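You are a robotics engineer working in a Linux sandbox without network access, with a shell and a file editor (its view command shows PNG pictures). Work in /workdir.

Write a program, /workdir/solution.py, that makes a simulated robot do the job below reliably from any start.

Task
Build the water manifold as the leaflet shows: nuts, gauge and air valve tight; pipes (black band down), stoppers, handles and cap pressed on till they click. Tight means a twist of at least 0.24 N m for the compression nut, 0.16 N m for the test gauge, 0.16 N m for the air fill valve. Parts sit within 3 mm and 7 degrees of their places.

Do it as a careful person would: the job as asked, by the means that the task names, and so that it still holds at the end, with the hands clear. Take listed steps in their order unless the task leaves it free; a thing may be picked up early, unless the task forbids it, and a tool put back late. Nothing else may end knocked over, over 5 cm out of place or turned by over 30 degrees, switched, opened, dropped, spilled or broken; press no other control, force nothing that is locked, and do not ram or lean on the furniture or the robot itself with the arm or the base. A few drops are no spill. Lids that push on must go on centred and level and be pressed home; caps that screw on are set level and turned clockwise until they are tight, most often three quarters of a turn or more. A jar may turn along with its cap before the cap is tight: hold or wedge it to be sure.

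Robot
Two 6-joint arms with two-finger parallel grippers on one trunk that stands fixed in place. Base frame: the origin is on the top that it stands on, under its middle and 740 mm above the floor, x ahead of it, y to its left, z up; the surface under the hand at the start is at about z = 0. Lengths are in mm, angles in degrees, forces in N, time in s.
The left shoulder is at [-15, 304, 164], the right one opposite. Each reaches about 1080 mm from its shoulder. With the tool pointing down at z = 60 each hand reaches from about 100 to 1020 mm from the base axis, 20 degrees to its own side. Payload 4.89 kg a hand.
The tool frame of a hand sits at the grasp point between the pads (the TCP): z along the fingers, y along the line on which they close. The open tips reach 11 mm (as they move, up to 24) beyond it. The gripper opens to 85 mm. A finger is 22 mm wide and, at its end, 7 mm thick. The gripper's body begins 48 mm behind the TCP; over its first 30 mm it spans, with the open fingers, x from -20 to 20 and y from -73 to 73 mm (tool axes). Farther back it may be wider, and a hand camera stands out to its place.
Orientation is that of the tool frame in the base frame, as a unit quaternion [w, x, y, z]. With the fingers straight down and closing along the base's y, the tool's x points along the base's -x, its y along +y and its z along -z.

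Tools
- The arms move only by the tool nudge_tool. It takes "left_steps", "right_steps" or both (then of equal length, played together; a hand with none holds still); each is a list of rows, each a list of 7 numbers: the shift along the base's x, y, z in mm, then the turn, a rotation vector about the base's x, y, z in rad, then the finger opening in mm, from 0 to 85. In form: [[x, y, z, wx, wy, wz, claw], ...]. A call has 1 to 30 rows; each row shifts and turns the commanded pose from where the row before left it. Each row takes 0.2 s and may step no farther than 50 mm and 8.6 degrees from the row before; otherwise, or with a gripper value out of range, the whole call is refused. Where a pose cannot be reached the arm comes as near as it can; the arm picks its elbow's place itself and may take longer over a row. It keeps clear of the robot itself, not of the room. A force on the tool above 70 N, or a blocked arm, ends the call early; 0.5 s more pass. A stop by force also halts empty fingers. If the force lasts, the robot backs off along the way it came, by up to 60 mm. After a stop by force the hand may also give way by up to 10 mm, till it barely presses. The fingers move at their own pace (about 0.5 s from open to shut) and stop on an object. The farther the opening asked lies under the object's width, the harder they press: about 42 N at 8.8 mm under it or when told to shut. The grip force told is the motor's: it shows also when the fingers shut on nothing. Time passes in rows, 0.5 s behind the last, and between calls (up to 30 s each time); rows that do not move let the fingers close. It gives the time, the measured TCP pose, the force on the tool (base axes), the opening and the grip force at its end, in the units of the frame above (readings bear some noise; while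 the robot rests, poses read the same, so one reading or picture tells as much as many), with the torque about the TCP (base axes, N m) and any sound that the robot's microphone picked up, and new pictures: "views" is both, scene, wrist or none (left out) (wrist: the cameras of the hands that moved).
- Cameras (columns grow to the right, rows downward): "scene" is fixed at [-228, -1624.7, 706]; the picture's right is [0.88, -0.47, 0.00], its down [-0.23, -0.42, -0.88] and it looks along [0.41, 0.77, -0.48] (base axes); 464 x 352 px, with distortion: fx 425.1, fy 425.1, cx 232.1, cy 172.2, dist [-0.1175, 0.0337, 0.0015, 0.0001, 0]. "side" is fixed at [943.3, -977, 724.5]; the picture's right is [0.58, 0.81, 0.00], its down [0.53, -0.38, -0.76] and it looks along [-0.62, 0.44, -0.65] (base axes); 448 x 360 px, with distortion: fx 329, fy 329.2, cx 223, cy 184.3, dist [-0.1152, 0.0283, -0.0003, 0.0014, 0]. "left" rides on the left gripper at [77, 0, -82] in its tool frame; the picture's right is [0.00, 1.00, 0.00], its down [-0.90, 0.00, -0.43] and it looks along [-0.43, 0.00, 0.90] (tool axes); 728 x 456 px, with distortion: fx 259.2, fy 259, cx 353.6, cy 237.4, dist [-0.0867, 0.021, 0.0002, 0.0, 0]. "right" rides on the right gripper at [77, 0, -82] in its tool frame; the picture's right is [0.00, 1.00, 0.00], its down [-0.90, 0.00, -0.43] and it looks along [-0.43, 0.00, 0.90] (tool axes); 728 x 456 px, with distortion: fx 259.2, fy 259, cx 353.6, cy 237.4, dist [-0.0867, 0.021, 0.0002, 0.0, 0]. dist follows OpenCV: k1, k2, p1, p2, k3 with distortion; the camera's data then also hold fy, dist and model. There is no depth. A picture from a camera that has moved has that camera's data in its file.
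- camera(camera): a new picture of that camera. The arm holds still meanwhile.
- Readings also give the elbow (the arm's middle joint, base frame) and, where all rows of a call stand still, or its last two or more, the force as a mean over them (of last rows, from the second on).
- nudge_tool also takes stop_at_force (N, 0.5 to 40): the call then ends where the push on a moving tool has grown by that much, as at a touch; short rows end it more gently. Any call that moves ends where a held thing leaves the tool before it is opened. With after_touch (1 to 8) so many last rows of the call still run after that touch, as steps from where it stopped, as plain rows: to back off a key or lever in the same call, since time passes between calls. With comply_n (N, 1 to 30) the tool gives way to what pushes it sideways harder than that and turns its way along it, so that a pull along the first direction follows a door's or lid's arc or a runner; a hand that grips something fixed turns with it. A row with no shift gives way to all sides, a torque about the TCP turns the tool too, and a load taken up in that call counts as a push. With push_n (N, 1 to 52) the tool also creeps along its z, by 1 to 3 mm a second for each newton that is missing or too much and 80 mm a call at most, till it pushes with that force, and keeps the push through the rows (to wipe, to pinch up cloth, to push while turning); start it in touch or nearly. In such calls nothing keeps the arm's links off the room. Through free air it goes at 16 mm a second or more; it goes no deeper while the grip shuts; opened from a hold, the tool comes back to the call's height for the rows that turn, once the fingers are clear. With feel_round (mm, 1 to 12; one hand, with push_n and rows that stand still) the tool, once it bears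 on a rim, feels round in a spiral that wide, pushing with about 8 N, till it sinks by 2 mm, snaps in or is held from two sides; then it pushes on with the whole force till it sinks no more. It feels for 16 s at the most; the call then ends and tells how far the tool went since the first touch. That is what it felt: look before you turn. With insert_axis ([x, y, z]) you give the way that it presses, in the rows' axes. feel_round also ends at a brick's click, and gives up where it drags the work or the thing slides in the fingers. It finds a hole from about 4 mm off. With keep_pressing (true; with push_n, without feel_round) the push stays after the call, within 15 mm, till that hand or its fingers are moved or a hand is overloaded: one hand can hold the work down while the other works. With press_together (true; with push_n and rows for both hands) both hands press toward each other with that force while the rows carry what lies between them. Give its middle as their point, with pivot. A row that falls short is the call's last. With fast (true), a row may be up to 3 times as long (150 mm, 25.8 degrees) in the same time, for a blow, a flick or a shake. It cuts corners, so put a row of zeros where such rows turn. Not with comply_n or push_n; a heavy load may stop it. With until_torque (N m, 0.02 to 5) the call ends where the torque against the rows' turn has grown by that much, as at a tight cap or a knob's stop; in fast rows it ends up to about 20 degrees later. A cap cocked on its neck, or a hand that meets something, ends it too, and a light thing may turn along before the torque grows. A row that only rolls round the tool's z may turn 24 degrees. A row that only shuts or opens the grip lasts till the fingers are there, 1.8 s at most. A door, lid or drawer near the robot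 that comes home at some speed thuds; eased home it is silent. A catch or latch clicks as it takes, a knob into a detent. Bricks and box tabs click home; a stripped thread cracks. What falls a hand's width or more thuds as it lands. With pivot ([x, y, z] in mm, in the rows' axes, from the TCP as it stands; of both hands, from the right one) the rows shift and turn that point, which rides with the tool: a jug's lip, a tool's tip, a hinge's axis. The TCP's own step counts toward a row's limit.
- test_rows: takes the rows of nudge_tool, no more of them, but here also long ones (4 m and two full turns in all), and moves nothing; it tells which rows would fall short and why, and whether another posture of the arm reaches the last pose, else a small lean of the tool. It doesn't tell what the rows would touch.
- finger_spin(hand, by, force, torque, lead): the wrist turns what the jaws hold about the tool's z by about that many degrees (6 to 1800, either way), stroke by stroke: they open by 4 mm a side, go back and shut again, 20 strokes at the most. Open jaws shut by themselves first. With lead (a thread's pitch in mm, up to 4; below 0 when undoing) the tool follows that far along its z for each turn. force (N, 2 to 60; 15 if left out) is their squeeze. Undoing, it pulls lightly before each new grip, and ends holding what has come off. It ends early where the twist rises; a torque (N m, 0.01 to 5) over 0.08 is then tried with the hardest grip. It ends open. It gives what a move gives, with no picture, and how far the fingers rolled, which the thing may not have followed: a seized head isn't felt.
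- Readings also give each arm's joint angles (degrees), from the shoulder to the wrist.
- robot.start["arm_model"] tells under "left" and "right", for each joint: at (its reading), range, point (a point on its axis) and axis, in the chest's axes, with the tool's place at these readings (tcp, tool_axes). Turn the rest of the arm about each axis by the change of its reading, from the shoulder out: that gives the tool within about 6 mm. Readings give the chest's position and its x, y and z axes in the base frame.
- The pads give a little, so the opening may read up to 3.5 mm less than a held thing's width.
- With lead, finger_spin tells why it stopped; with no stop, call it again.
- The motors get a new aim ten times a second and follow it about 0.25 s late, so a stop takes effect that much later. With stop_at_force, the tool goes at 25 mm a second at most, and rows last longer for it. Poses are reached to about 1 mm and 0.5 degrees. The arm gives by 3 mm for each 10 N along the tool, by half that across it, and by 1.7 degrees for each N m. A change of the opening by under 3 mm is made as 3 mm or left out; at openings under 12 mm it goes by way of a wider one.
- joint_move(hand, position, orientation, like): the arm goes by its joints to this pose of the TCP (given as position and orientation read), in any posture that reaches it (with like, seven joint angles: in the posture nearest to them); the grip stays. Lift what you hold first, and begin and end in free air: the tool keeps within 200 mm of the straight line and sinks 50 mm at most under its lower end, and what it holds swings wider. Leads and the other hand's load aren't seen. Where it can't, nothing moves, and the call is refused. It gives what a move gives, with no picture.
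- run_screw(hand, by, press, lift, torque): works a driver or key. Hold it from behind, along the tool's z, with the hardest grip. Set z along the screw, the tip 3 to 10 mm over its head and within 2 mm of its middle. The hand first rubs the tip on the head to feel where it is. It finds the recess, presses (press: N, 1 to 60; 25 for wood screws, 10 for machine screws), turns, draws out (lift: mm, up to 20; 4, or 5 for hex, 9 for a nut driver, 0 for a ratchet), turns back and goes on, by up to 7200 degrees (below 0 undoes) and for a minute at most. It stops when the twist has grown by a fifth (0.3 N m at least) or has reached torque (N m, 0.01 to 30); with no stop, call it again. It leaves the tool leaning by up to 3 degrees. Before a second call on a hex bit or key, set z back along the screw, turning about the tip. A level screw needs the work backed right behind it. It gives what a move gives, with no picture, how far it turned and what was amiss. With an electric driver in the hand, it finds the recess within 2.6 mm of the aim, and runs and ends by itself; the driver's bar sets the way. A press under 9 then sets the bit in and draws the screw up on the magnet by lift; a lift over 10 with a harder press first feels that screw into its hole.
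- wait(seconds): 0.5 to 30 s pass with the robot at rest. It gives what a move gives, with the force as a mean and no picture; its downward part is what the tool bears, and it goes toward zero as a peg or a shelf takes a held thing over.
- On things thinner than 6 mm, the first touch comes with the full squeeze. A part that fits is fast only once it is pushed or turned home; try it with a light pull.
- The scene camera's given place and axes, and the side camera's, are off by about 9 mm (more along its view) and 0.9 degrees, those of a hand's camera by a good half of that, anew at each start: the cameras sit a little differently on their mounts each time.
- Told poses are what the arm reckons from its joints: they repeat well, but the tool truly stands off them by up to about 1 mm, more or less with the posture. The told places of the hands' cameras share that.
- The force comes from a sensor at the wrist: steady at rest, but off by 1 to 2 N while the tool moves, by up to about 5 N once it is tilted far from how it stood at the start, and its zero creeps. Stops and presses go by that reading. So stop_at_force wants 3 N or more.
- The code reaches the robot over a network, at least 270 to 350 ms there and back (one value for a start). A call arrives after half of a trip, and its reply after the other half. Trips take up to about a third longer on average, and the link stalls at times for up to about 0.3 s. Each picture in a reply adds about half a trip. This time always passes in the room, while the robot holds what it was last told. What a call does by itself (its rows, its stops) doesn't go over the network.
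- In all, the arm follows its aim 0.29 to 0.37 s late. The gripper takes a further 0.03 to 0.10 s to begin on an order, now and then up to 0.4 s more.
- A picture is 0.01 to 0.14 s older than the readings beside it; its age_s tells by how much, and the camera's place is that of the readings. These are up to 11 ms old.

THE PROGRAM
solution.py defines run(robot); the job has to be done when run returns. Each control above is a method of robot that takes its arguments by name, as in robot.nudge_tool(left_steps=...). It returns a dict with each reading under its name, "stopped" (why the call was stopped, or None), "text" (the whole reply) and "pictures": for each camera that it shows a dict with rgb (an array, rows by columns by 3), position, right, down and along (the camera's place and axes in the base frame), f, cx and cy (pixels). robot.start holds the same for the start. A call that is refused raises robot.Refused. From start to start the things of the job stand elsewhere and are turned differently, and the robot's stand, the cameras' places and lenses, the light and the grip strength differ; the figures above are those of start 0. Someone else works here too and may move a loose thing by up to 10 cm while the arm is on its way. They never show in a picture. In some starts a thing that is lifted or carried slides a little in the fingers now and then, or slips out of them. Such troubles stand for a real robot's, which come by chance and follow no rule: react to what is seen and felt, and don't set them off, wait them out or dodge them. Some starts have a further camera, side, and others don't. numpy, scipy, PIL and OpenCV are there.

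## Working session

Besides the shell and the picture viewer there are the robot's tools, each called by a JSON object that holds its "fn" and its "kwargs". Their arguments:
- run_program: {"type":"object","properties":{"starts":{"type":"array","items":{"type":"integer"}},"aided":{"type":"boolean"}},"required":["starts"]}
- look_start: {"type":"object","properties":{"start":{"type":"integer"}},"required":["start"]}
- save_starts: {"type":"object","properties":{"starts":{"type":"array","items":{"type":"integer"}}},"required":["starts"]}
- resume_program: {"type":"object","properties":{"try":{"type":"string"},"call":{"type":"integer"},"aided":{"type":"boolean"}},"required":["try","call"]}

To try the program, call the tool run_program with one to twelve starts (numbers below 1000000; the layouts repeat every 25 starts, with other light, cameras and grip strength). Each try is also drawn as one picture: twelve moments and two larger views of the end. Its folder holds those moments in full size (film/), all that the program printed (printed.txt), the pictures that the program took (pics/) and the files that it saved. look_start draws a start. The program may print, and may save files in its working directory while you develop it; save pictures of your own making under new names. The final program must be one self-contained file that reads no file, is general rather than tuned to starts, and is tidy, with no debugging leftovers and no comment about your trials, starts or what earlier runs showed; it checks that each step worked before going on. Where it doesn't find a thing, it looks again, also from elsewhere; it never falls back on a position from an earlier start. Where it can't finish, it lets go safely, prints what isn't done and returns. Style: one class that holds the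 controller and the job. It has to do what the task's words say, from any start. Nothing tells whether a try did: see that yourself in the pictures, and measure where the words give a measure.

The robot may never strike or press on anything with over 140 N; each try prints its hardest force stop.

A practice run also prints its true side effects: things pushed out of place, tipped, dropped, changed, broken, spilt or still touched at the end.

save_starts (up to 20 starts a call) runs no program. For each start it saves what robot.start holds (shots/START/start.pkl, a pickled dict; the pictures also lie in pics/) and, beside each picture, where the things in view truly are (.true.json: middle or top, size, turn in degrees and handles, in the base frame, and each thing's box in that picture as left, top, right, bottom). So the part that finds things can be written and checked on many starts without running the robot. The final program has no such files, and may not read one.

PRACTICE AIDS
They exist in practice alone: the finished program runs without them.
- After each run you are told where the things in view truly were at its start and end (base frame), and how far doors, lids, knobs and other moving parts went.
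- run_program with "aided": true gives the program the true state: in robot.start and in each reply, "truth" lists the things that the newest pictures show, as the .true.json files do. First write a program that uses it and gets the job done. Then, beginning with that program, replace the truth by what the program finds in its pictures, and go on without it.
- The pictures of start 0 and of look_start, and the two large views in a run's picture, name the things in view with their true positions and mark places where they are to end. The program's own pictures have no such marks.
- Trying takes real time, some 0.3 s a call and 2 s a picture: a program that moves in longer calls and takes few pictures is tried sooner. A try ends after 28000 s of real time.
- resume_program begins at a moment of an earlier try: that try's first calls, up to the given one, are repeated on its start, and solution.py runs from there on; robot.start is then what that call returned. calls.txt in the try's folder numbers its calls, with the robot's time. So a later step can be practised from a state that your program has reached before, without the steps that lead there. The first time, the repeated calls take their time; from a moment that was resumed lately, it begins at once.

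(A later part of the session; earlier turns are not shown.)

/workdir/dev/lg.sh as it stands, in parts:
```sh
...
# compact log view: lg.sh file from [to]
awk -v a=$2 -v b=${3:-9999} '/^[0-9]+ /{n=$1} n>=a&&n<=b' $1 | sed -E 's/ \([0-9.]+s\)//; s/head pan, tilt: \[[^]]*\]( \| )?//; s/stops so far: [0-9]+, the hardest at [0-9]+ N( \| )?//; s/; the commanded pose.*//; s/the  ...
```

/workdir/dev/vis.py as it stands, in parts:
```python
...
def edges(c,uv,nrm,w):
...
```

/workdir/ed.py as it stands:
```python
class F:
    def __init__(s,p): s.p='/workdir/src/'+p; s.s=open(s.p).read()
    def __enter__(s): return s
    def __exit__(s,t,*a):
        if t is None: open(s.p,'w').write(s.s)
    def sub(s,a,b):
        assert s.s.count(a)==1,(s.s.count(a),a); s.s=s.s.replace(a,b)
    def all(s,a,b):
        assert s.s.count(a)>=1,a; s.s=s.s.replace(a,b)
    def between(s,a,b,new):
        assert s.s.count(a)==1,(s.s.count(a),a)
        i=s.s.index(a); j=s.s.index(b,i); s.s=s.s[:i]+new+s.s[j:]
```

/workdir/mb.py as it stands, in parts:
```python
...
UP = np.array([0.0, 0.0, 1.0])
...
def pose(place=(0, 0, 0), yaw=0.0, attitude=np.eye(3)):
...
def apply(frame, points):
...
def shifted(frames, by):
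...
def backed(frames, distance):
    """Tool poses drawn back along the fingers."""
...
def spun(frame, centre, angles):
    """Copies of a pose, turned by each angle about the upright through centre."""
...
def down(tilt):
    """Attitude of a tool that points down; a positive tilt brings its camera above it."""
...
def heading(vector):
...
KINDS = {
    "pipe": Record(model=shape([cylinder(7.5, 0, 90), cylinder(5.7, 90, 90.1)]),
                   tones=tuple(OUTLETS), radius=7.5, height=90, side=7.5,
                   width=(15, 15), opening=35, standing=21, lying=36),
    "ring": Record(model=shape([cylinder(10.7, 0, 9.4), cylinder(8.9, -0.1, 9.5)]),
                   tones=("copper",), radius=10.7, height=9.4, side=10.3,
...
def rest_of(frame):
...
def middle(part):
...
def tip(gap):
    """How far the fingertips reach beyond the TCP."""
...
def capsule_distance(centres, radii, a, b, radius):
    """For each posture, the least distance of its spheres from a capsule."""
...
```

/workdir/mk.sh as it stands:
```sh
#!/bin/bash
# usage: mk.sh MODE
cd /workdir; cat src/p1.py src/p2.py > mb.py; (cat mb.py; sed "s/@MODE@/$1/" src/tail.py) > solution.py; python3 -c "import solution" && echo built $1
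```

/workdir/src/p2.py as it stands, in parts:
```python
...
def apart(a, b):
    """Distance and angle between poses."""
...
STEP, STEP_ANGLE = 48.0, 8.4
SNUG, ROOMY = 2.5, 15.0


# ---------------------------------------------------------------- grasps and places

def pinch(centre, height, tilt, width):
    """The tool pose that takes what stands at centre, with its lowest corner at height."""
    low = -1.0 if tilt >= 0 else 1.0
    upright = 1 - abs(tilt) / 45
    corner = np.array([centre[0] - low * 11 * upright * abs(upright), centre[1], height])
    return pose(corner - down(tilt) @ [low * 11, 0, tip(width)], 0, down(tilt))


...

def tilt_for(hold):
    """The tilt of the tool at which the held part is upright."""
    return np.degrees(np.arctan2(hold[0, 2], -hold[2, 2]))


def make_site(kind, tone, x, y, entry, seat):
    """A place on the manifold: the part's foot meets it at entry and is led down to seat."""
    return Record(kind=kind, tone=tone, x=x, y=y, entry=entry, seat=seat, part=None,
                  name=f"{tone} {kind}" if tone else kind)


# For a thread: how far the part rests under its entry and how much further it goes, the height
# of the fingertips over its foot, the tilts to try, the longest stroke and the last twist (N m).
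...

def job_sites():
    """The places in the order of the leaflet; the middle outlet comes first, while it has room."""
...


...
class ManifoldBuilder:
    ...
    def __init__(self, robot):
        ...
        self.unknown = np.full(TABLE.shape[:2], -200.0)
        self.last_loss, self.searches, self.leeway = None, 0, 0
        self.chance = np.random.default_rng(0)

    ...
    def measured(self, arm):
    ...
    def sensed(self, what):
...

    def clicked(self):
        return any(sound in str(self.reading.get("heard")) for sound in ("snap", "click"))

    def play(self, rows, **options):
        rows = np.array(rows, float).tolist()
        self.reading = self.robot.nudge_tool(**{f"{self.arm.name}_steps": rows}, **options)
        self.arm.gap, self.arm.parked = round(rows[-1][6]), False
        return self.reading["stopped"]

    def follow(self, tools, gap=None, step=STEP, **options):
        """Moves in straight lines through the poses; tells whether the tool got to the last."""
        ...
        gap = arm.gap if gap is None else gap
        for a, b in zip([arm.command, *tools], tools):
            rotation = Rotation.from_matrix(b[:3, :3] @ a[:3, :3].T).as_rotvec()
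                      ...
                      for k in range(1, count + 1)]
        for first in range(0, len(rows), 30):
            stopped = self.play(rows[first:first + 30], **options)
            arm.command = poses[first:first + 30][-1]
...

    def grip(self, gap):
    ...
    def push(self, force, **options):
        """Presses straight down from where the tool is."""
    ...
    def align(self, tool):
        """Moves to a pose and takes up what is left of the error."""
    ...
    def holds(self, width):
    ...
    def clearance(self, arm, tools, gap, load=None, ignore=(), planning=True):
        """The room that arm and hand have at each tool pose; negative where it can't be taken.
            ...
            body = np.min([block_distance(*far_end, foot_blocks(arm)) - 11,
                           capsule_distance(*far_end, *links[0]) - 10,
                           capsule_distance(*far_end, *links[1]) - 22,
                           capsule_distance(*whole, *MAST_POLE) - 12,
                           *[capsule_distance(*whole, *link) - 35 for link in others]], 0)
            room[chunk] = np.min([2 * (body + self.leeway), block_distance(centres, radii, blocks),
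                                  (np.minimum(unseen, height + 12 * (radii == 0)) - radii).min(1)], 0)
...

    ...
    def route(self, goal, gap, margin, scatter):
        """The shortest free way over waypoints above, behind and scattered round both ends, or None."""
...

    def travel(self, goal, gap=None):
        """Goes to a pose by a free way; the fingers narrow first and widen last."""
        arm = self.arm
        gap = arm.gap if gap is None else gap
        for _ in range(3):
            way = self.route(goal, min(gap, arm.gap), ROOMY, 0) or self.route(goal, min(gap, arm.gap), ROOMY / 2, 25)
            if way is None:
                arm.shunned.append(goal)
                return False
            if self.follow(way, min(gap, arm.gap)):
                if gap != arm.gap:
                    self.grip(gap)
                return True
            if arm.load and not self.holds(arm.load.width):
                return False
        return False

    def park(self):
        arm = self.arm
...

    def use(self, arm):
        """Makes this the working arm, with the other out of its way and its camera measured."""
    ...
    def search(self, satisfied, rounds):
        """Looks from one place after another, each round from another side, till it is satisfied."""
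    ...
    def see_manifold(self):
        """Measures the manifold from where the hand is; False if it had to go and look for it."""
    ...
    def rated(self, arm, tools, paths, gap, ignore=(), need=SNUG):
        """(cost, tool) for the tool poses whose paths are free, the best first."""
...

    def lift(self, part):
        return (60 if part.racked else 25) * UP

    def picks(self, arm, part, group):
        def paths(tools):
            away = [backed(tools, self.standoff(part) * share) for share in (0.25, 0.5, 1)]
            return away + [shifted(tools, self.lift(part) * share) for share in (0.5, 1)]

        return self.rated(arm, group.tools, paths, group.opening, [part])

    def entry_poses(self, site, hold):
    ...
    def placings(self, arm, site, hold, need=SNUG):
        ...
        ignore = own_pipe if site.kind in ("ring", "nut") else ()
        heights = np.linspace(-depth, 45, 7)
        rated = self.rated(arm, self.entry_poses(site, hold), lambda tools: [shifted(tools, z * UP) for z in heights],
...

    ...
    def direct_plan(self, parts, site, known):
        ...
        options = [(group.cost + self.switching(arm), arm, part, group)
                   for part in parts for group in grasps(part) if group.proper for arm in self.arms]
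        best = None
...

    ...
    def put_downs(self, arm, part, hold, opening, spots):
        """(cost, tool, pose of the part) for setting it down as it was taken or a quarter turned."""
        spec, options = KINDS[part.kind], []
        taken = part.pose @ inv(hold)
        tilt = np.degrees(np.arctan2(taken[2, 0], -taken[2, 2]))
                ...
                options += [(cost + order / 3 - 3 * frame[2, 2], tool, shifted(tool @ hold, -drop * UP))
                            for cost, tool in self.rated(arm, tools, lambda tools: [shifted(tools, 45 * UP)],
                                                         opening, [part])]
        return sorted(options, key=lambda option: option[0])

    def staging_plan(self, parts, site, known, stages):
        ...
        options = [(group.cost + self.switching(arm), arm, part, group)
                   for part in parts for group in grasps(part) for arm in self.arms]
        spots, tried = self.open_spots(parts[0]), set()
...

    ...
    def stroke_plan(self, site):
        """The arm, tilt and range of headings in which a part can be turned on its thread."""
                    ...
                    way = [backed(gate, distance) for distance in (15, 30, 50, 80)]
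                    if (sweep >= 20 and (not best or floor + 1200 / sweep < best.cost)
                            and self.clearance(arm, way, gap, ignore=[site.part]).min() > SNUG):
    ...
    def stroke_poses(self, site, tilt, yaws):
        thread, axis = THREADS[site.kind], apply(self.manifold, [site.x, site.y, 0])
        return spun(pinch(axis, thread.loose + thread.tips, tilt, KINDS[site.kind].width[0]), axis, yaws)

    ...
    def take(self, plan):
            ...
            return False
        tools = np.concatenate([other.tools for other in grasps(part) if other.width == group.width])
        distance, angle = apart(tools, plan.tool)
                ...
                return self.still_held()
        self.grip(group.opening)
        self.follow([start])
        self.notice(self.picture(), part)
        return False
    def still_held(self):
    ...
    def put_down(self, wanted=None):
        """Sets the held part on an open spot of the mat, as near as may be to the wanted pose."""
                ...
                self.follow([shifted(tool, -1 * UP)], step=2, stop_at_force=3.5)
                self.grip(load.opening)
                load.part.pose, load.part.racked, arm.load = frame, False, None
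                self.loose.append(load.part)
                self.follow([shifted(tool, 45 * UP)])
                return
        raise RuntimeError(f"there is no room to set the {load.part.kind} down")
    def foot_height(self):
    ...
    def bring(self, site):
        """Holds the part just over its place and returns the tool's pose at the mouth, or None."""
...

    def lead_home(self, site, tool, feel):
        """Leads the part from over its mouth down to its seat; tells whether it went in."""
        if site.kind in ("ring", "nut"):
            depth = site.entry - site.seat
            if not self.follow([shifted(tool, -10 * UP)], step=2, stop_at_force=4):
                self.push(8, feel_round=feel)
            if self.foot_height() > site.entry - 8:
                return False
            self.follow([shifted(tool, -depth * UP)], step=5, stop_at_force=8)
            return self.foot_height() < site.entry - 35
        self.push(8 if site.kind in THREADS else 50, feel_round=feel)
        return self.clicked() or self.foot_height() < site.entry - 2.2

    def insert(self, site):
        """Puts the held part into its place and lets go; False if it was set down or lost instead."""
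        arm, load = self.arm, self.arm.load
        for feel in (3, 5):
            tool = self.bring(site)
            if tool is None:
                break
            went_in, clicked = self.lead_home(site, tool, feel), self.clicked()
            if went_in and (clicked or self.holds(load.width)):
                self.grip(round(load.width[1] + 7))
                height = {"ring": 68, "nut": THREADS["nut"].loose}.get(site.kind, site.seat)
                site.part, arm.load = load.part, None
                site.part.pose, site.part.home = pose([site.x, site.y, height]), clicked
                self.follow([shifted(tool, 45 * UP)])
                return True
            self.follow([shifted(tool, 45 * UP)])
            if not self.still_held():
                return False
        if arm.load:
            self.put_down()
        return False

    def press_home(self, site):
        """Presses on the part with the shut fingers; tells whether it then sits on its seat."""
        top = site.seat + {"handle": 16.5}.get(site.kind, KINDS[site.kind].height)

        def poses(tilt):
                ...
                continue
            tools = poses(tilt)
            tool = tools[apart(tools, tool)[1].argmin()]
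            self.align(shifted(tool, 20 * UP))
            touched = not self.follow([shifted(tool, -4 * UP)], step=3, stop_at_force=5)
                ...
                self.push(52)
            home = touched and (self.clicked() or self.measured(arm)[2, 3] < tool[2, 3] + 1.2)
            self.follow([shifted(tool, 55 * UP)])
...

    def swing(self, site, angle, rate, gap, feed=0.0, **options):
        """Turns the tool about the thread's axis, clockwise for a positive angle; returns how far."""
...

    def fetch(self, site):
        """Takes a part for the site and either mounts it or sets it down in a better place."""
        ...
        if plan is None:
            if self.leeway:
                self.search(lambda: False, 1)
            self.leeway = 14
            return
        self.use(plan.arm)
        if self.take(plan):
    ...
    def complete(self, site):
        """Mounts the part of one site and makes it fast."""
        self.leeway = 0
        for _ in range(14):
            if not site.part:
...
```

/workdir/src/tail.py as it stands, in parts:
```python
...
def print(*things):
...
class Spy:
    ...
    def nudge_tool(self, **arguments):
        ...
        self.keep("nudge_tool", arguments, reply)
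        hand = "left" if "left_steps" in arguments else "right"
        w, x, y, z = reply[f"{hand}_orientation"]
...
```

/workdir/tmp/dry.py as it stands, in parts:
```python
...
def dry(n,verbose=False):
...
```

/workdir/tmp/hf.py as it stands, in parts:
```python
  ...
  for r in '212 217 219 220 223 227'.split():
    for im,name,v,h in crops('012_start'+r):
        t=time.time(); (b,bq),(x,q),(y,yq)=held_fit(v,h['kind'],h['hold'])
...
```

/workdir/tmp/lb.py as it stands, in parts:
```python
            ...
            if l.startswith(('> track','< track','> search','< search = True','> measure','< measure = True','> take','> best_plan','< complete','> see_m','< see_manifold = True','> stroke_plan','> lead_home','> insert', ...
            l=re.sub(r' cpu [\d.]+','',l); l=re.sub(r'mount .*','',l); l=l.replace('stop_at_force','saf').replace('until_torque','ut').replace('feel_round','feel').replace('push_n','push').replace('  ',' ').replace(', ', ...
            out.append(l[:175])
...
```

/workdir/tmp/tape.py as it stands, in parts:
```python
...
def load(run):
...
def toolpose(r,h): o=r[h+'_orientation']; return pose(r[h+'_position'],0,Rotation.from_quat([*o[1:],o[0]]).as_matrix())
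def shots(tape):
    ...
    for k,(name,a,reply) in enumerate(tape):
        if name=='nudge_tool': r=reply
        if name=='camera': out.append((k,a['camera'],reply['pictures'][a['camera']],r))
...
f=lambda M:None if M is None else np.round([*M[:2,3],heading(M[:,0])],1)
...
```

```bash
cd /workdir/tmp; cat > fr.py <<'E'
from tape import *
import re
for run in '212 219 220 223 227'.split():
    T=load('012_start'+run); H=pickle.load(open(f'held_012_start{run}.pkl','rb')); prev=None
    for k,(n,a,r) in enumerate(T):
        if n=='nudge_tool':
            h='left' if 'left_steps' in a else 'right'
            if 'feel_round' in a:
                hh=[x for x in H if x['call']<k][-1]; z0=(toolpose(prev,h)@hh['hold'])[2,3]; z1=(toolpose(r,h)@hh['hold'])[2,3]
                s=re.sub(r'stopped in row 1 \(\w+ hand\): ','',r['stopped'] or '').replace('; the commanded pose is now the measured one','')
                s=s.replace('it sank and bears again on','sank').replace('since the first touch','').replace('the tool went','').replace('along the axis','')
                print(run,hh['kind'],f"{z0:.1f}->{z1:.1f} {r['clock']-prev['clock']:.0f}s",r.get('heard'),s[:150])
            prev=r
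E
OMP_NUM_THREADS=1 python3 fr.py | sort -k2,2 | cut -c1-200 | awk '{c[$2]++; if (c[$2]<=5) print}'
```

```text
212 cap 103.4->85.1 10s snap it sank and bears again, or is held from two sides
219 cap 103.7->85.0 10s snap it sank and bears again, or is held from two sides
220 cap 103.0->84.3 10s snap it sank and bears again, or is held from two sides
223 cap 103.6->83.5 5s snap it sank and bears again, or is held from two sides
227 cap 103.5->78.8 9s snap it sank and bears again, or is held from two sides
212 gauge 67.6->59.0 6s None it sank and bears again, or is held from two sides
219 gauge 67.9->59.2 6s None it sank and bears again, or is held from two sides
220 gauge 68.3->59.0 18s None 
223 gauge 67.8->59.3 6s None it sank and bears again, or is held from two sides
227 gauge 68.7->59.2 5s None it sank and bears again, or is held from two sides
212 handle 63.4->50.1 9s snap it sank and bears again, or is held from two sides
212 handle 63.6->48.9 10s snap it sank and bears again, or is held from two sides
212 handle 64.2->51.6 19s None 
219 handle 63.4->49.9 9s snap it sank and bears again, or is held from two sides
219 handle 64.1->49.3 10s snap it sank and bears again, or is held from two sides
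212 pipe 90.0->67.8 9s snap it sank and bears again, or is held from two sides
212 pipe 90.1->68.0 6s snap it sank and bears again, or is held from two sides
212 pipe 90.2->67.8 10s snap it sank and bears again, or is held from two sides
219 pipe 89.9->67.9 5s snap it sank and bears again, or is held from two sides
219 pipe 90.2->68.0 5s snap it sank and bears again, or is held from two sides
212 ring 156.9->82.6 8s None it sank and bears again, or is held from two sides
212 ring 158.0->81.9 10s None 
219 ring 154.7->150.7 6s None it sank and bears again, or is held from two sides
219 ring 157.4->82.1 8s None it sank and bears again, or is held from two sides
219 ring 157.9->151.4 5s None it sank and bears again, or is held from two sides
212 stopper 164.2->145.0 20s None 
212 stopper 164.3->142.9 15s snap it sank and bears again, or is held from two sides
212 stopper 164.4->144.7 20s None 
219 stopper 163.7->145.3 19s None 
219 stopper 163.9->143.1 16s snap it sank and bears again, or is held from two sides
212 valve 68.8->59.6 5s None it sank and bears again, or is held from two sides
219 valve 68.3->59.1 7s None it sank and bears again, or is held from two sides
220 valve 68.6->59.1 7s None it sank and bears again, or is held from two sides
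223 valve 69.2->58.5 3s None it sank and bears again, or is held from two sides
227 valve 69.3->58.7 6s None it sank and bears again, or is held from two sides
```

```bash
cd /workdir/tmp; OMP_NUM_THREADS=1 python3 - <<'E'
from tape import *
T=load('012_start212')
for k in (160,161,162,163):
    n,a,r=T[k]; print(k,{x:(np.round(y,3).tolist() if x.endswith(('steps','pivot')) else y) for x,y in a.items()}); print('   ',r['text'][:420].replace('\n',' | '))
print(sorted(T[161][2].keys()))
E
```

```text
160 {'right_steps': [[0.0, 0.0, 0.0, 0.0, 0.0, 0.0, 26.0]]}
    clock: 366.4 | left_position: [-224.4, 700.7, 400.4] | left_orientation: [0.001, 0.976, -0.218, -0.001] | left_contact_force: [0.2, 0.4, 0.1] | left_mean force: [0.2, 0.3, -0.04] | left_torque: [-0.04, 0.02, -0.01] | left_finger_gap: 85.2 | left_gripper_force: 0.0 | left_joint angles: [-154.9, -15.0, 0.0, 95.0, 80.1, 90.2, 0.0] | left_elbow: [163.2, 380.0, 575.1] | right_position: [252.3, -135.6, 91.9] | right_orientation: [-0.435, -0.116
161 {'right_steps': [[0.0, 0.0, -0.038, 0.0, 0.0, -0.131, 26.0], [0.0, 0.0, -0.038, 0.0, 0.0, -0.131, 26.0], [0.0, 0.0, -0.038, 0.0, 0.0, -0.131, 26.0], [0.0, 0.0, -0.038, 0.0, 0.0, -0.131, 26.0]], 'pivot': [-12.359, -3.552, -17.75], 'until_torque': 0.22}
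    clock: 368.3 | left_position: [-224.3, 700.7, 400.4] | left_orientation: [0.001, 0.976, -0.218, -0.001] | left_contact_force: [0.3, 0.3, 0.0] | left_torque: [-0.02, 0.03, -0.01] | left_finger_gap: 85.2 | left_gripper_force: 0.1 | left_joint angles: [-154.9, -15.0, 0.0, 95.0, 80.1, 90.2, 0.0] | left_elbow: [163.2, 380.0, 575.1] | right_position: [252.3, -142.0, 91.6] | right_orientation: [-0.435, 0.118, 0.891, 0.055] | right_contact_force:
162 {'right_steps': [[0.0, 0.0, 0.0, 0.0, 0.0, 0.0, 40.0]]}
    clock: 369.7 | left_position: [-224.4, 700.7, 400.3] | left_orientation: [0.001, 0.976, -0.218, -0.001] | left_contact_force: [0.3, 0.4, 0.0] | left_mean force: [0.21, 0.31, 0.03] | left_torque: [-0.03, 0.03, -0.01] | left_finger_gap: 85.2 | left_gripper_force: 0.1 | left_joint angles: [-154.9, -15.0, 0.0, 95.0, 80.1, 90.2, 0.0] | left_elbow: [162.2, 380.0, 574.8] | right_position: [252.3, -142.0, 91.6] | right_orientation: [-0.435, 0.118
163 {'right_steps': [[0.0, 0.0, -0.0, 0.0, 0.0, 0.131, 40.0], [0.0, 0.0, -0.0, 0.0, 0.0, 0.131, 40.0], [0.0, 0.0, -0.0, 0.0, 0.0, 0.131, 40.0], [0.0, 0.0, -0.0, 0.0, 0.0, 0.131, 40.0]], 'pivot': [-12.479, 3.104, -17.75]}
    clock: 371.7 | left_position: [-224.5, 700.7, 400.4] | left_orientation: [0.001, 0.976, -0.218, -0.001] | left_contact_force: [0.1, 0.2, 0.0] | left_torque: [-0.01, 0.0, 0.0] | left_finger_gap: 85.2 | left_gripper_force: 0.0 | left_joint angles: [-154.9, -15.0, 0.0, 95.0, 80.2, 90.2, 0.0] | left_elbow: [163.0, 380.0, 575.1] | right_position: [252.2, -135.8, 91.7] | right_orientation: [-0.435, -0.116, 0.891, -0.057] | right_contact_force: 
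['chest axes', 'chest position', 'clock', 'head pan, tilt', 'left_contact_force', 'left_elbow', 'left_finger_gap', 'left_gripper_force', 'left_joint angles', 'left_orientation', 'left_position', 'left_torque', 'pictures', "right joints allow a turn about the tool's z of", 'right_contact_force', 'right_elbow', 'right_finger_gap', 'right_gripper_force', 'right_joint angles', 'right_orientation', 'right_position', 'right_torque', 'stopped', 'text']
```

```bash
cd /workdir; cp -r src tmp/src_012; python3 - <<'E'
from ed import F
with F('p2.py') as f:
    f.between('def pinch(', 'def tilt_for', '''def pinch(centre, height, tilt, width, tall=False):
    """The tool pose that takes what stands at centre, with its lowest corner at height.

    A low thing is taken near that corner, a tall one nearer the middle of the pads."""
    low = -1.0 if tilt >= 0 else 1.0
    upright = 1 - abs(tilt) / 45
    inset = 11 * (max(0, np.cos(np.radians(2 * tilt))) if tall else upright * abs(upright))
    corner = np.array([centre[0] - low * inset, centre[1], height])
    return pose(corner - down(tilt) @ [low * 11, 0, tip(width)], 0, down(tilt))


def grasps(part, cramped):
    """Groups of tool poses that all hold the part alike, each with its cost.

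    Where it is cramped, the fingers open less and may take the part with their edges."""
    spec, rest, groups = KINDS[part.kind], rest_of(part.pose), []
    if rest == "lying":
        centre, height = apply(part.pose, spec.lying * UP), max(1.8, spec.side - 10)
        yaw = heading(part.pose[:, 2])
        ways = [([yaw], spec.width, centre), ([yaw + 180], spec.width, centre)]
        if spec.height < 42:
            ways += [([yaw - 90, yaw + 90], (spec.height, spec.height), middle(part))]
    else:
        centre, yaw = middle(part), heading(part.pose[:, 0])
        height = part.pose[2, 3] + spec.standing if rest == "standing" else max(1.8, spec.height - 20)
        ways = [(np.arange(0, 360, 15), spec.width, centre)]
        if part.kind == "handle":
            ways = [([yaw - 90, yaw + 90], spec.width, centre), ([yaw, yaw + 180], (14, 14), centre)]
    for yaws, width, centre in ways:
        proper = width == spec.width
        opening = round(width[1] + 6) if cramped else spec.opening if proper else round(width[1] + 14)
        for tilt, aside in [(tilt, 0) for tilt in GRASP_TILTS] + [(2, -6), (2, 8)] * cramped:
            tools = spun(shifted(pinch(centre, height, tilt, width[0]), [aside, 0, 0]), centre, yaws)
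            groups.append(Record(tools=tools, width=width, proper=proper, opening=opening,
                                 cost=abs(tilt) / 18 + max(0, -tilt) / 60 + abs(aside) / 3 + 3 * (not proper)))
    return groups


''')
    f.sub('''SNUG, ROOMY = 2.5, 15.0
''','''SNUG, ROOMY = 2.5, 15.0
GRASP_TILTS = (2, 12, -13, 22, -22, 35, -35, 45, -45, 55, -55)
''')
    f.between('# For a thread:', 'def job_sites', '''# For a thread: the height at which the part rests on it and how much further it goes, the height of
# the fingertips over the part's foot, the tilts to try, the longest stroke, and the twists (N m) at
# which the turning slows down and ends.
EASY_TILTS = (0, 20, -20, 35, -35, 45, -45)
THREADS = {
    "nut": Record(loose=65, travel=6, tips=3, tilts=(28, 35, 45, 52, -35, -45), stroke=135, snug=0.3, tight=0.7),
    "valve": Record(loose=59, travel=3, tips=-1, tilts=EASY_TILTS, stroke=180, snug=0.24, tight=0.47),
    "gauge": Record(loose=59, travel=3, tips=24, tilts=EASY_TILTS, stroke=180, snug=0.24, tight=0.55),
}


''')
    f.sub('''    return Record(kind=kind, tone=tone, x=x, y=y, entry=entry, seat=seat, part=None,
''','''    return Record(kind=kind, tone=tone, x=x, y=y, entry=entry, seat=seat, part=None, turned=0.0, jammed=False,
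''')
    f.sub('self.last_loss, self.searches, self.leeway = None, 0, 0','self.last_loss, self.searches, self.clicks, self.cramped = None, 0, 0, False')
    f.between('    def clicked(self):','    def play(','')
    f.sub('''        self.arm.gap, self.arm.parked = round(rows[-1][6]), False
''','''        self.arm.gap, self.arm.parked = round(rows[-1][6]), False
        self.clicks += any(sound in str(self.reading.get("heard")) for sound in ("snap", "click"))
''')
    f.between('    def follow(','        for a, b in zip([arm.command','''    def follow(self, tools, gap=None, last_gap=None, step=STEP, **options):
        """Sets the gap and moves in straight lines through the poses; tells whether the tool got to the last."""
        arm, rows, poses = self.arm, [], []
        gap = arm.gap if gap is None else gap
        if gap != arm.gap:
            rows, poses = [[0] * 6 + [gap]], [arm.command]
''')
    f.sub('''        for first in range(0, len(rows), 30):
''','''        if last_gap not in (None, gap):
            rows, poses = rows + [[0] * 6 + [last_gap]], poses + poses[-1:]
        for first in range(0, len(rows), 30):
''')
    f.sub("capsule_distance(*far_end, *links[0]) - 10,","capsule_distance(*far_end, *links[0]) - 20,")
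    f.sub("capsule_distance(*far_end, *links[1]) - 22,","capsule_distance(*far_end, *links[1]) - 32,")
    f.sub("2 * (body + self.leeway)","2 * (body + 20 * self.cramped)")
    f.between('    def travel(','    def park(','''    def travel(self, goal, gap=None):
        """Goes to a pose by a free way; the fingers narrow first, if they can, and widen last."""
        arm = self.arm
        gap = arm.gap if gap is None else gap
        for _ in range(3):
            narrow = gap < arm.gap and self.clearance(arm, arm.command, gap) > 1
            on_way = gap if narrow else arm.gap
            way = self.route(goal, on_way, ROOMY, 0) or self.route(goal, on_way, ROOMY / 2, 25)
            if way is None:
                arm.shunned.append(goal)
                return False
            if self.follow(way, on_way, gap):
                return True
            if arm.load and not self.holds(arm.load.width):
                return False
        return False

''')
    f.sub('''        return self.rated(arm, group.tools, paths, group.opening, [part])
''','''        return self.rated(arm, group.tools, paths, group.opening, [part], 1.2 if self.cramped else SNUG)
''')
    f.sub('''    def lift(self, part):
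        return (60 if part.racked else 25) * UP
''','''    def lift(self, part):
        return (60 if part.racked else 25) * UP

    def headroom(self, kind):
        """How far the fingers rise to be clear of a part that they have let go."""
        return 78 if kind == "pipe" else 45
''')
    f.sub("heights = np.linspace(-depth, 45, 7)","heights = np.linspace(-depth, self.headroom(site.kind), 7)")
    f.sub("for group in grasps(part) if group.proper","for group in grasps(part, self.cramped) if group.proper")
    f.sub("for group in grasps(part) for arm","for group in grasps(part, self.cramped) for arm")
    f.sub("for other in grasps(part) if other.width","for other in grasps(part, self.cramped) if other.width")
    f.sub('''        spec, options = KINDS[part.kind], []
        taken =''','''        spec, options, rise = KINDS[part.kind], [], self.headroom(part.kind) * UP
        taken =''')
    f.sub("lambda tools: [shifted(tools, 45 * UP)],\n","lambda tools: [shifted(tools, rise)],\n")
    f.sub('''                self.grip(load.opening)
                load.part.pose, load.part.racked, arm.load = frame, False, None
                self.loose.append(load.part)
                self.follow([shifted(tool, 45 * UP)])
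''','''                self.follow([shifted(tool, self.headroom(load.part.kind) * UP)], load.opening)
                load.part.pose, load.part.racked, arm.load = frame, False, None
                self.loose.append(load.part)
''')
    f.sub("(sweep >= 20 and","(sweep >= 25 and")
    f.sub("return spun(pinch(axis, thread.loose + thread.tips, tilt, KINDS[site.kind].width[0]), axis, yaws)",
          "return spun(pinch(axis, thread.loose + thread.tips, tilt, KINDS[site.kind].width[0], True), axis, yaws)")
    f.sub('''        self.grip(group.opening)
        self.follow([start])
''','''        self.follow([start], group.opening)
''')
    f.between('    def lead_home(','    def press_home(','''    def lead_home(self, site, tool, feel):
        """Leads the part from over its mouth down to its seat; tells whether it went in."""
        depth, clicks = site.entry - site.seat, self.clicks
        sleeve = site.kind in ("ring", "nut")
        inside = site.entry - (8 if sleeve else min(depth / 2, 3))
        self.follow([shifted(tool, -(10 if sleeve else depth + 2) * UP)], step=2, stop_at_force=4)
        if self.foot_height() > inside:
            self.push(8, feel_round=feel)
        if self.foot_height() > inside:
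            return self.clicks > clicks
        if sleeve:
            self.follow([shifted(tool, -depth * UP)], step=5, stop_at_force=8)
            return self.foot_height() < site.entry - 35
        if site.kind not in THREADS:
            self.follow([shifted(self.arm.command, -13 * UP)], step=2, stop_at_force=36)
        return self.clicks > clicks or self.foot_height() < site.seat + 3

    def insert(self, site):
        """Puts the held part into its place and lets go; False if it was set down or lost instead."""
        arm, load = self.arm, self.arm.load
        for feel in (3, 5):
            tool = self.bring(site)
            if tool is None:
                break
            clicks = self.clicks
            if self.lead_home(site, tool, feel) and (self.clicks > clicks or self.holds(load.width)):
                height = {"ring": 68, "nut": THREADS["nut"].loose}.get(site.kind, site.seat)
                site.part, site.turned, arm.load = load.part, 0.0, None
                site.part.pose, site.part.home = pose([site.x, site.y, height]), self.clicks > clicks
                self.follow([shifted(tool, self.headroom(site.kind) * UP)], round(load.width[1] + 7))
                return True
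            self.follow([shifted(tool, 45 * UP)])
            if not self.still_held():
                return False
        if arm.load:
            self.put_down()
        return False

''')
    f.sub('''            tools = poses(tilt)
            tool = tools[apart(tools, tool)[1].argmin()]
''','''            tools, clicks = poses(tilt), self.clicks
            tool = tools[apart(tools, tool)[1].argmin()]
''')
    f.sub("home = touched and (self.clicked() or","home = touched and (self.clicks > clicks or")
    f.between('    def swing(','    def fetch(','''    def swing(self, site, angle, rate, gap, torque, feed=0.0):
        """Shuts the fingers to the gap and turns clockwise about the thread's axis; returns how far."""
        arm, count = self.arm, int(np.ceil(angle / rate))
        start, axis = self.measured(arm), apply(self.manifold, [site.x, site.y, site.part.pose[2, 3] + 10])
        rows = [[0] * 6 + [gap]] * (gap != arm.gap) + [[0, 0, -feed / count, 0, 0, -np.radians(angle) / count, gap]] * count
        if self.play(rows, pivot=(axis - start[:3, 3]).tolist(), until_torque=torque):
            arm.command = self.measured(arm)
            return max(0.0, (heading(start[:, 1]) - heading(arm.command[:, 1]) + 90) % 360 - 90)
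        arm.command = shifted(spun(start, axis, [-angle])[0], -feed * UP)
        return angle

    def strain(self, site, sweep):
        """A slow stroke with the hardest grip; returns how far it went and the twist that it met."""
        limit, idle, angle = THREADS[site.kind].tight, self.sensed("torque")[2], 0.0
        self.grip(0)
        while True:
            felt = self.sensed("torque")[2] - idle
            if angle > sweep - 1 or (angle > 60 and felt < 0.15) or not self.holds(KINDS[site.kind].width):
                return angle, min(felt, 0.9 * limit)
            angle += self.swing(site, min(sweep - angle, 35), 1.2, 0, max(limit - max(felt, 0), 0.2))
            if self.reading["stopped"]:
                return angle, limit * ("torque grew" in self.reading["stopped"])

    def reach_thread(self, site):
        """Brings a hand before the part and measures the manifold; returns the plan of the strokes or None."""
        checked = False
        for _ in range(4):
            plan = self.stroke_plan(site)
            if plan is None:
                self.cramped = True
                continue
            self.use(plan.arm)
            if self.travel(backed(self.stroke_poses(site, plan.tilt, [plan.centre])[0], 80), plan.gap):
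                if checked or self.see_manifold():
                    return plan
                checked = True
        return None

    def tighten(self, site):
        """Screws the part down stroke by stroke, and at last slowly against its stop."""
        thread, width, plan = THREADS[site.kind], KINDS[site.kind].width, self.reach_thread(site)
        if plan is None:
            return False

        def arc(first, last):
            """Tool poses between two angles from the beginning of the stroke."""
            angles = np.linspace(last, first, int(abs(last - first) / (STEP_ANGLE - 0.4)) + 1, endpoint=False)
            tools = self.stroke_poses(site, plan.tilt, plan.centre + plan.sweep / 2 - angles[::-1])
            return list(shifted(tools, (site.part.pose[2, 3] - thread.loose) * UP))

        at, felt, gripped = plan.sweep / 2, 0.0, False
        gate = arc(at, at)[0]
        arrived = self.align(backed(gate, 60)) and self.follow([gate], step=5, stop_at_force=8)
        while arrived and felt < thread.tight and site.turned < 4000 and self.follow(arc(at, 0), plan.gap):
            if felt > 0.15:
                at, felt = self.strain(site, plan.sweep)
            else:
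                feed = plan.sweep * thread.travel / 1200
                at = self.swing(site, plan.sweep, 8, round(width[0] - 5), thread.snug, feed)
                felt = thread.snug * bool(self.reading["stopped"])
            if not self.holds(width):
                break
            site.turned, gripped = site.turned + max(at, 5), True
            site.part.pose[2, 3] = thread.loose - thread.travel * min(site.turned / 1200, 1)
            if self.reading["stopped"]:
                self.grip(plan.gap)
                self.arm.command = self.measured(self.arm)
        self.follow(arc(at, plan.sweep / 2) * arrived + [backed(gate, 80)], plan.gap)
        if arrived and not gripped and not site.turned:
            self.last_loss, site.part = gate[:3, 3], None
        if felt >= thread.tight and site.turned < 500 and not site.jammed:
            site.jammed = True
            return False
        return felt >= thread.tight

''')
    f.sub('''            if self.leeway:
                self.search(lambda: False, 1)
            self.leeway = 14
            return
''','''            if self.cramped:
                self.search(lambda: False, 1)
            self.cramped = True
            return
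''')
    f.sub("        self.leeway = 0\n","        self.cramped = False\n")
E
./mk.sh full; cat tmp/dry.py; cat tmp/hd.py tmp/hd8.py | head -60
```

```text
built full
from tape import *
import solution as S, traceback, io
from fake import Fake
class Dry(S.ManifoldBuilder):
    def picture(self): self.robot.robot.r['clock']+=0.6; return None
    def notice(self,*a): pass
    def measure(self,part): self.picture(); return True
    def see_manifold(self): self.picture(); return True
    def calibrate(self): self.arm.calibrated=True; self.robot.robot.r['clock']+=25; self.travel(pose([330,0,330],0,down(0)),85)
    def holds(self,w): return True
    def search(self,sat,r):
        if not sat(): S.print('SEARCH')
        return sat()
    def lead_home(self,site,tool,feel):
        self.follow([shifted(tool,-(site.entry-site.seat)*UP)],step=5); self.robot.robot.r['clock']+=4; self.robot.robot.r['heard']='snap'; return True
    def clicked(self): return self.arm.load.part.kind not in THREADS
    def swing(self,site,angle,rate,gap,feed=0.0,**o):
        r=super().swing(site,angle,rate,gap,feed,**o)
        if 'until_torque' in o:
            site.t=getattr(site,'t',0)+r
            if site.t>1150: self.reading['stopped']='torque'
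        return r
def dry(n,verbose=False):
    st=pickle.load(open(f'/workdir/tmp/st{n}.pkl','rb')); fk=Fake(n); S.LOG=open(f'/workdir/tmp/dry{n}.txt','w',buffering=1)
    b=Dry(S.Spy(fk)); rd=b.reading; vars(b).update({k:v for k,v in st.items() if k in vars(b)}); b.sites=S.job_sites()
    for arm in b.arms:
        x,y,z,w=Rotation.from_matrix(arm.command[:3,:3]).as_quat(); fk.r[arm.name+'_position']=arm.command[:3,3].tolist(); fk.r[arm.name+'_orientation']=[w,x,y,z]
    b.reading=fk.r; t0=time.process_time(); out=[]
    for site in b.sites:
        c=fk.r['clock']
        try: b.complete(site); ok=''
        except RuntimeError as e: ok=' FAIL('+str(e)+')'; b.arm.load=None
        out.append(f"{site.kind[:2]}{b.arm.name[0].upper() if b.arm.name=='left' else ''}{fk.r['clock']-c:.0f}{ok}")
    t=open(f'/workdir/tmp/dry{n}.txt').read()
    print(n,f"clock {fk.r['clock']:.0f} cpu {time.process_time()-t0:.0f} staged {t.count('> put_down')} parks {t.count('> park')}",' '.join(out),flush=True)
if __name__=='__main__':
    for n in sys.argv[1:]: dry(int(n))
from tape import *
import mb
from fake import Fake
def builder(n,upto):
    st=pickle.load(open(f'/workdir/tmp/st{n}.pkl','rb')); b=mb.ManifoldBuilder(Fake(n)); vars(b).update({k:v for k,v in st.items() if k in vars(b) and k!='reading'}); b.sites=job_sites()
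    for s in b.sites[:upto]:
        p=b.candidates(s)[0]; b.forget(p); s.part=p; p.racked=False; p.pose=pose([s.x,s.y,{"ring":68,"nut":59}.get(s.kind,s.seat)])
    return b
if __name__=='__main__':
  for n in sorted(int(p[15:-4]) for p in glob.glob('/workdir/tmp/st[0-9]*.pkl')):
    b=builder(n,12); out=[]
    for s in b.sites[12:15]:
        o=''
        for arm in b.arms:
            ok=[]
            for t in (0,-10,-20,-35,-45,-55,20,35,45,55):
                hold=inv(pose(yaw=90)@pinch([0,0],5,t,42))
                if b.placings(arm,s,hold): ok.append(t)
            o+=f' {arm.name[0]}{ok}'.replace(', ',',')
        out.append(s.tone[0]+o)
    print(n,f(b.manifold),' | '.join(out))
from hd import *
from terms import terms
def from_state(run,name='end.pkl'):
    st=pickle.load(open(glob.glob(f'/workdir/runs/*{run}')[-1]+'/'+name,'rb')); b=mb.ManifoldBuilder(Fake(0)); vars(b).update({k:v for k,v in st.items() if k in vars(b)}); return b
if __name__=='__main__':
    b=from_state('217'); s=b.sites[11]; p=b.candidates(s)[0]; print(middle(p),heading(p.pose[:,2]),f(b.rack),len(b.arms[0].shunned),len(b.arms[1].shunned))
    for arm in b.arms:
      for g in grasps(p):
        for T in g.tools:
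            t=round(np.degrees(np.arctan2(T[2,0],-T[2,2])))
            if t in (2,22,-22,45,-45): print(arm.name,g.width[0],t,round(heading(T[:,1])-90),terms(b,arm,T,g.opening,[p]),'||',terms(b,arm,backed(T,60),g.opening,[p]))
    import mapv; sheet([mapv.draw(vars(b),3)],'/workdir/tmp/a.png',1,1)
    T=load('012_start223'); b=from_state('223')
    for k in (555,565):
        r=T[k][2]; print(r['right_joint angles'],terms(b,b.arms[0],toolpose(r,'right'),55), r['text'][r['text'].index('out of reach'):][:330])
```

```bash
cd /workdir; python3 - <<'E'
from ed import F
with F('p2.py') as f:
    f.sub('''        if site.kind not in THREADS:
            self.follow([shifted(self.arm.command, -13 * UP)], step=2, stop_at_force=36)
''','''        deepest = shifted(self.arm.command, -13 * UP)
        if site.kind not in THREADS and self.follow([deepest], step=2, stop_at_force=36):
            self.arm.command = deepest
            self.follow([self.measured(self.arm)])
''')
    f.sub("at, felt, gripped = plan.sweep / 2, 0.0, False","at, felt, missing = plan.sweep / 2, 0.0, False")
    f.sub('''            if not self.holds(width):
                break
            site.turned, gripped = site.turned + max(at, 5), True
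''','''            if not self.holds(width):
                missing = not site.turned
                break
            site.turned += max(at, 5)
''')
    f.sub("        if arrived and not gripped and not site.turned:\n","        if missing:\n")
E
./mk.sh full; cd tmp; python3 - <<'E'
s=open('dry.py').read()
a=s.index("    def lead_home"); b=s.index("def dry(")
s=s[:a]+'''    def lead_home(self,site,tool,feel):
        self.follow([shifted(tool,-(site.entry-site.seat)*UP)],step=5); self.robot.robot.r['clock']+=4; self.clicks+=site.kind not in THREADS; return True
    def swing(self,site,angle,rate,gap,torque,feed=0.0):
        r=super().swing(site,angle,rate,gap,torque,feed)
        if site.turned+r>1150: self.reading['stopped']='torque grew'
        return r
    def play(self,rows,**o):
        self.robot.robot.r['stopped']=None; return super().play(rows,**o)
'''+s[b:]
s=s.replace('''{fk.r['clock']-c:.0f}{ok}''','''{fk.r['clock']-c:.0f}{'!' if b.cramped else ''}{ok}''')
open('dry.py','w').write(s)
E
cat fake.py; ls st*.pkl | tr '\n' ' '
```

```text
built full
import sys,pickle,time; sys.path[:0]=['/workdir']
import numpy as np
from scipy.spatial.transform import Rotation
class Fake:
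    replay=True
    class Refused(Exception): pass
    def __init__(s,n,start=None):
        s.start=start or pickle.load(open(f'/workdir/shots/{n}/start.pkl','rb')); s.r={k:v for k,v in s.start.items() if k not in('pictures','arm_model')}; s.r['clock']=0
        s.width=None
    def nudge_tool(s,left_steps=None,right_steps=None,pivot=None,**o):
        h='left' if left_steps else 'right'; rows=np.array(left_steps or right_steps)
        assert 1<=len(rows)<=30
        p=np.array(s.r[h+'_position'],float); w,x,y,z=s.r[h+'_orientation']; R=Rotation.from_quat([x,y,z,w])
        c=None if pivot is None else p+pivot
        for row in rows:
            d=Rotation.from_rotvec(row[3:6]); q=p
            if c is None: p=p+row[:3]
            else: p=c+d.apply(p-c)+row[:3]; c=c+row[:3]
            roll=np.linalg.norm(np.cross(row[3:6],R.as_matrix()[:,2]))<2e-3
            assert np.linalg.norm(p-q)<=50 and np.degrees(np.linalg.norm(row[3:6]))<=(24 if roll else 8.6),(row,p-q)
            R=d*R
        x,y,z,w=R.as_quat(); s.r=dict(s.r); s.r[h+'_position']=p.round(1).tolist(); s.r[h+'_orientation']=np.round([w,x,y,z],3).tolist()
        s.r[h+'_finger_gap']=rows[-1][6] if s.width is None else max(s.width,rows[-1][6]); s.r['stopped']=None; s.r['text']=''; s.r['clock']+=0.9+0.2*len(rows)
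        return s.r
    def camera(s,camera):
        s.r['clock']+=0.4
        return {'pictures':{camera:s.start['pictures'][camera]}}
if __name__=='__main__':
    import solution
    b=solution.ManifoldBuilder(solution.Spy(Fake(int(sys.argv[1]))))
    b.survey()
st0.pkl st1.pkl st10.pkl st11.pkl st13.pkl st15.pkl st16.pkl st18.pkl st2.pkl st21.pkl st22.pkl st24.pkl st3.pkl st4.pkl st5.pkl st6.pkl st7.pkl st8.pkl st9.pkl 
```

```bash
cd /workdir/tmp; for r in 212 214 217 219 220 223; do cp ../runs/012_start$r/survey.pkl st$((r%25)).pkl; done; export OMP_NUM_THREADS=1; (python3 dry.py 0 1 2 3 4 5 6 7 8 9 10 11 12 > dryA.txt 2>&1 &) ; timeout 570 python3 dry.py 13 14 15 16 17 18 19 20 21 22 23 24 > dryB.txt 2>&1; cat dryA.txt dryB.txt
```

```text
0 clock 1190 cpu 325 staged 7 parks 0 pi24 pi23 pi24 ri23 ri24 ri25 nu193 nu143 nu129 st26 st42 st43 ha57 ha48! ha45 va165 ca29 ga125
1 clock 1155 cpu 29 staged 6 parks 0 pi24 pi23 pi23 ri24 ri24 ri25 nu193 nu129 nu132 st57 st45 st43 ha40 ha50 ha25 va150 ca19 ga129
2 clock 1104 cpu 80 staged 4 parks 0 pi23 pi23 pi25 ri24 ri24 ri24 nu193 nu129 nu145 st24 st24 st24 ha42 ha49 ha59 va129 ca20 ga124
3 clock 1132 cpu 71 staged 4 parks 0 pi24 pi23 pi23 ri24 ri25 ri26 nu184 nu127 nu156 st26 st25 st24 ha30 ha45 ha70 va147 ca20 ga133
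13 clock 1232 cpu 80 staged 8 parks 1 pi22 pi22 pi24 ri26 ri25 ri25 nu193 nu129 nu136 st24 st46 st48 ha43 haL106 haL61 vaL149 caL24 gaL127
14 clock 1151 cpu 33 staged 4 parks 1 pi24 pi23 pi23 ri24 ri23 ri25 nu192 nu129 nu131 st24 st24 st46 ha42 ha27 haL87 vaL152 caL21 gaL133
15 clock 1271 cpu 137 staged 8 parks 2 pi25 pi24 pi24 ri24 ri26 ri26 nu195 nu141 nu129 st24 st27 st44 ha63 haL115 ha77 va152 ca21 ga134
16 clock 1154 cpu 42 staged 7 parks 0 pi22 pi23 pi24 ri25 ri24 ri24 nu193 nu130 nu133 st24 st45 st42 ha47 ha61 ha42 va147 ca20 ga126
```

```bash
cd /workdir/tmp; cat dryA.txt dryB.txt; ps aux | grep dry.py | head; tail -n 5 dry17.txt dry4.txt | cut -c1-200
```

```text
0 clock 1190 cpu 325 staged 7 parks 0 pi24 pi23 pi24 ri23 ri24 ri25 nu193 nu143 nu129 st26 st42 st43 ha57 ha48! ha45 va165 ca29 ga125
1 clock 1155 cpu 29 staged 6 parks 0 pi24 pi23 pi23 ri24 ri24 ri25 nu193 nu129 nu132 st57 st45 st43 ha40 ha50 ha25 va150 ca19 ga129
2 clock 1104 cpu 80 staged 4 parks 0 pi23 pi23 pi25 ri24 ri24 ri24 nu193 nu129 nu145 st24 st24 st24 ha42 ha49 ha59 va129 ca20 ga124
3 clock 1132 cpu 71 staged 4 parks 0 pi24 pi23 pi23 ri24 ri25 ri26 nu184 nu127 nu156 st26 st25 st24 ha30 ha45 ha70 va147 ca20 ga133
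4 clock 1232 cpu 98 staged 9 parks 0 pi24 pi23 pi24 ri25 ri25 ri25 nu193 nu141 nu129 st41 st49 st46 ha72 ha65 ha65 va136 ca21 ga130
5 clock 1181 cpu 26 staged 5 parks 0 pi24 pi23 pi24 ri26 ri26 ri24 nu196 nu133 nu147 st24 st26 st44 ha49 ha47 ha59 va145 ca20 ga145
6 clock 1138 cpu 29 staged 5 parks 0 pi24 pi22 pi24 ri23 ri24 ri25 nu193 nu130 nu128 st51 st42 st47 ha48 ha26 ha28 va154 ca20 ga129
7 clock 1157 cpu 27 staged 4 parks 0 pi25 pi24 pi24 ri24 ri28 ri24 nu196 nu133 nu147 st24 st26 st49 ha45 ha50 ha25 va154 ca20 ga137
8 clock 1193 cpu 27 staged 4 parks 2 pi24 pi23 pi24 ri26 ri26 ri25 nu193 nu131 nu145 st24 st26 st43 ha45 haL95 ha41 va148 ca19 ga135
9 clock 1093 cpu 22 staged 3 parks 0 pi25 pi24 pi24 ri24 ri24 ri25 nu192 nu131 nu129 st24 st24 st49 ha26 ha46 ha45 va133 ca23 ga127
10 clock 1126 cpu 25 staged 5 parks 0 pi23 pi23 pi24 ri24 ri24 ri25 nu193 nu127 nu135 st24 st24 st45 ha45 ha49 ha42 va148 ca20 ga130
11 clock 1139 cpu 30 staged 6 parks 0 pi24 pi23 pi24 ri23 ri24 ri25 nu194 nu129 nu138 st40 st41 st41 ha50 ha43 ha44 va132 ca20 ga125
12 clock 1131 cpu 84 staged 4 parks 0 pi23 pi23 pi24 ri23 ri24 ri27 nu196 nu131 nu138 st24 st23 st44 ha27 ha28 ha66 va160 ca20 ga130
13 clock 1232 cpu 80 staged 8 parks 1 pi22 pi22 pi24 ri26 ri25 ri25 nu193 nu129 nu136 st24 st46 st48 ha43 haL106 haL61 vaL149 caL24 gaL127
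14 clock 1151 cpu 33 staged 4 parks 1 pi24 pi23 pi23 ri24 ri23 ri25 nu192 nu129 nu131 st24 st24 st46 ha42 ha27 haL87 vaL152 caL21 gaL133
15 clock 1271 cpu 137 staged 8 parks 2 pi25 pi24 pi24 ri24 ri26 ri26 nu195 nu141 nu129 st24 st27 st44 ha63 haL115 ha77 va152 ca21 ga134
16 clock 1154 cpu 42 staged 7 parks 0 pi22 pi23 pi24 ri25 ri24 ri24 nu193 nu130 nu133 st24 st45 st42 ha47 ha61 ha42 va147 ca20 ga126
agent     5736  0.0  0.0   4320  2628 ?        S    15:19   0:00 grep dry.py
==> dry17.txt <==
< best_plan = plan right direct=False cost=4.2 w=(19.3, 19.3) blue handle lying [ 223.7 -501.9] dir -109 r385 s1.13 tool [225.5 -502.6 28.7] yaw -19 tilt 22 rest [126.7 134.1 7.0 yaw 20.0] lying cpu 4
> take(plan right direct=False cost=4.2 w=(19.3, 19.3) blue handle lying [ 223.7 -501.9] dir -109 r385 s1.13 tool [225.5 -502.6 28.7] yaw -19 tilt 22 rest [126.7 134.1 7.0 yaw 20.0] lying)
   #279 t744 r 1r g25  -> [246.5 -510.3 84.1] yaw -19 tilt 22 gap 25.0 F [0.0, 0.0, 0.0] Tz 0.0
< take = False cpu 0.0
> best_plan(blue handle)

==> dry4.txt <==
   #444 t1229 r 30r g0 until_torque=0.55 -> [295.9 -625.0 101.7] yaw -70 tilt 0 gap 0.0 F [0.0, 0.0, 0.0] Tz 0.0
   #445 t1230 r 1r g58  -> [295.9 -625.0 101.7] yaw -70 tilt 0 gap 58.0 F [0.0, 0.0, 0.0] Tz 0.0
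   #446 t1232 r 6r g58  -> [295.9 -625.0 184.7] yaw -100 tilt 0 gap 58.0 F [0.0, 0.0, 0.0] Tz 0.0
< tighten = True cpu 0.3
< complete = None cpu 1.2
```

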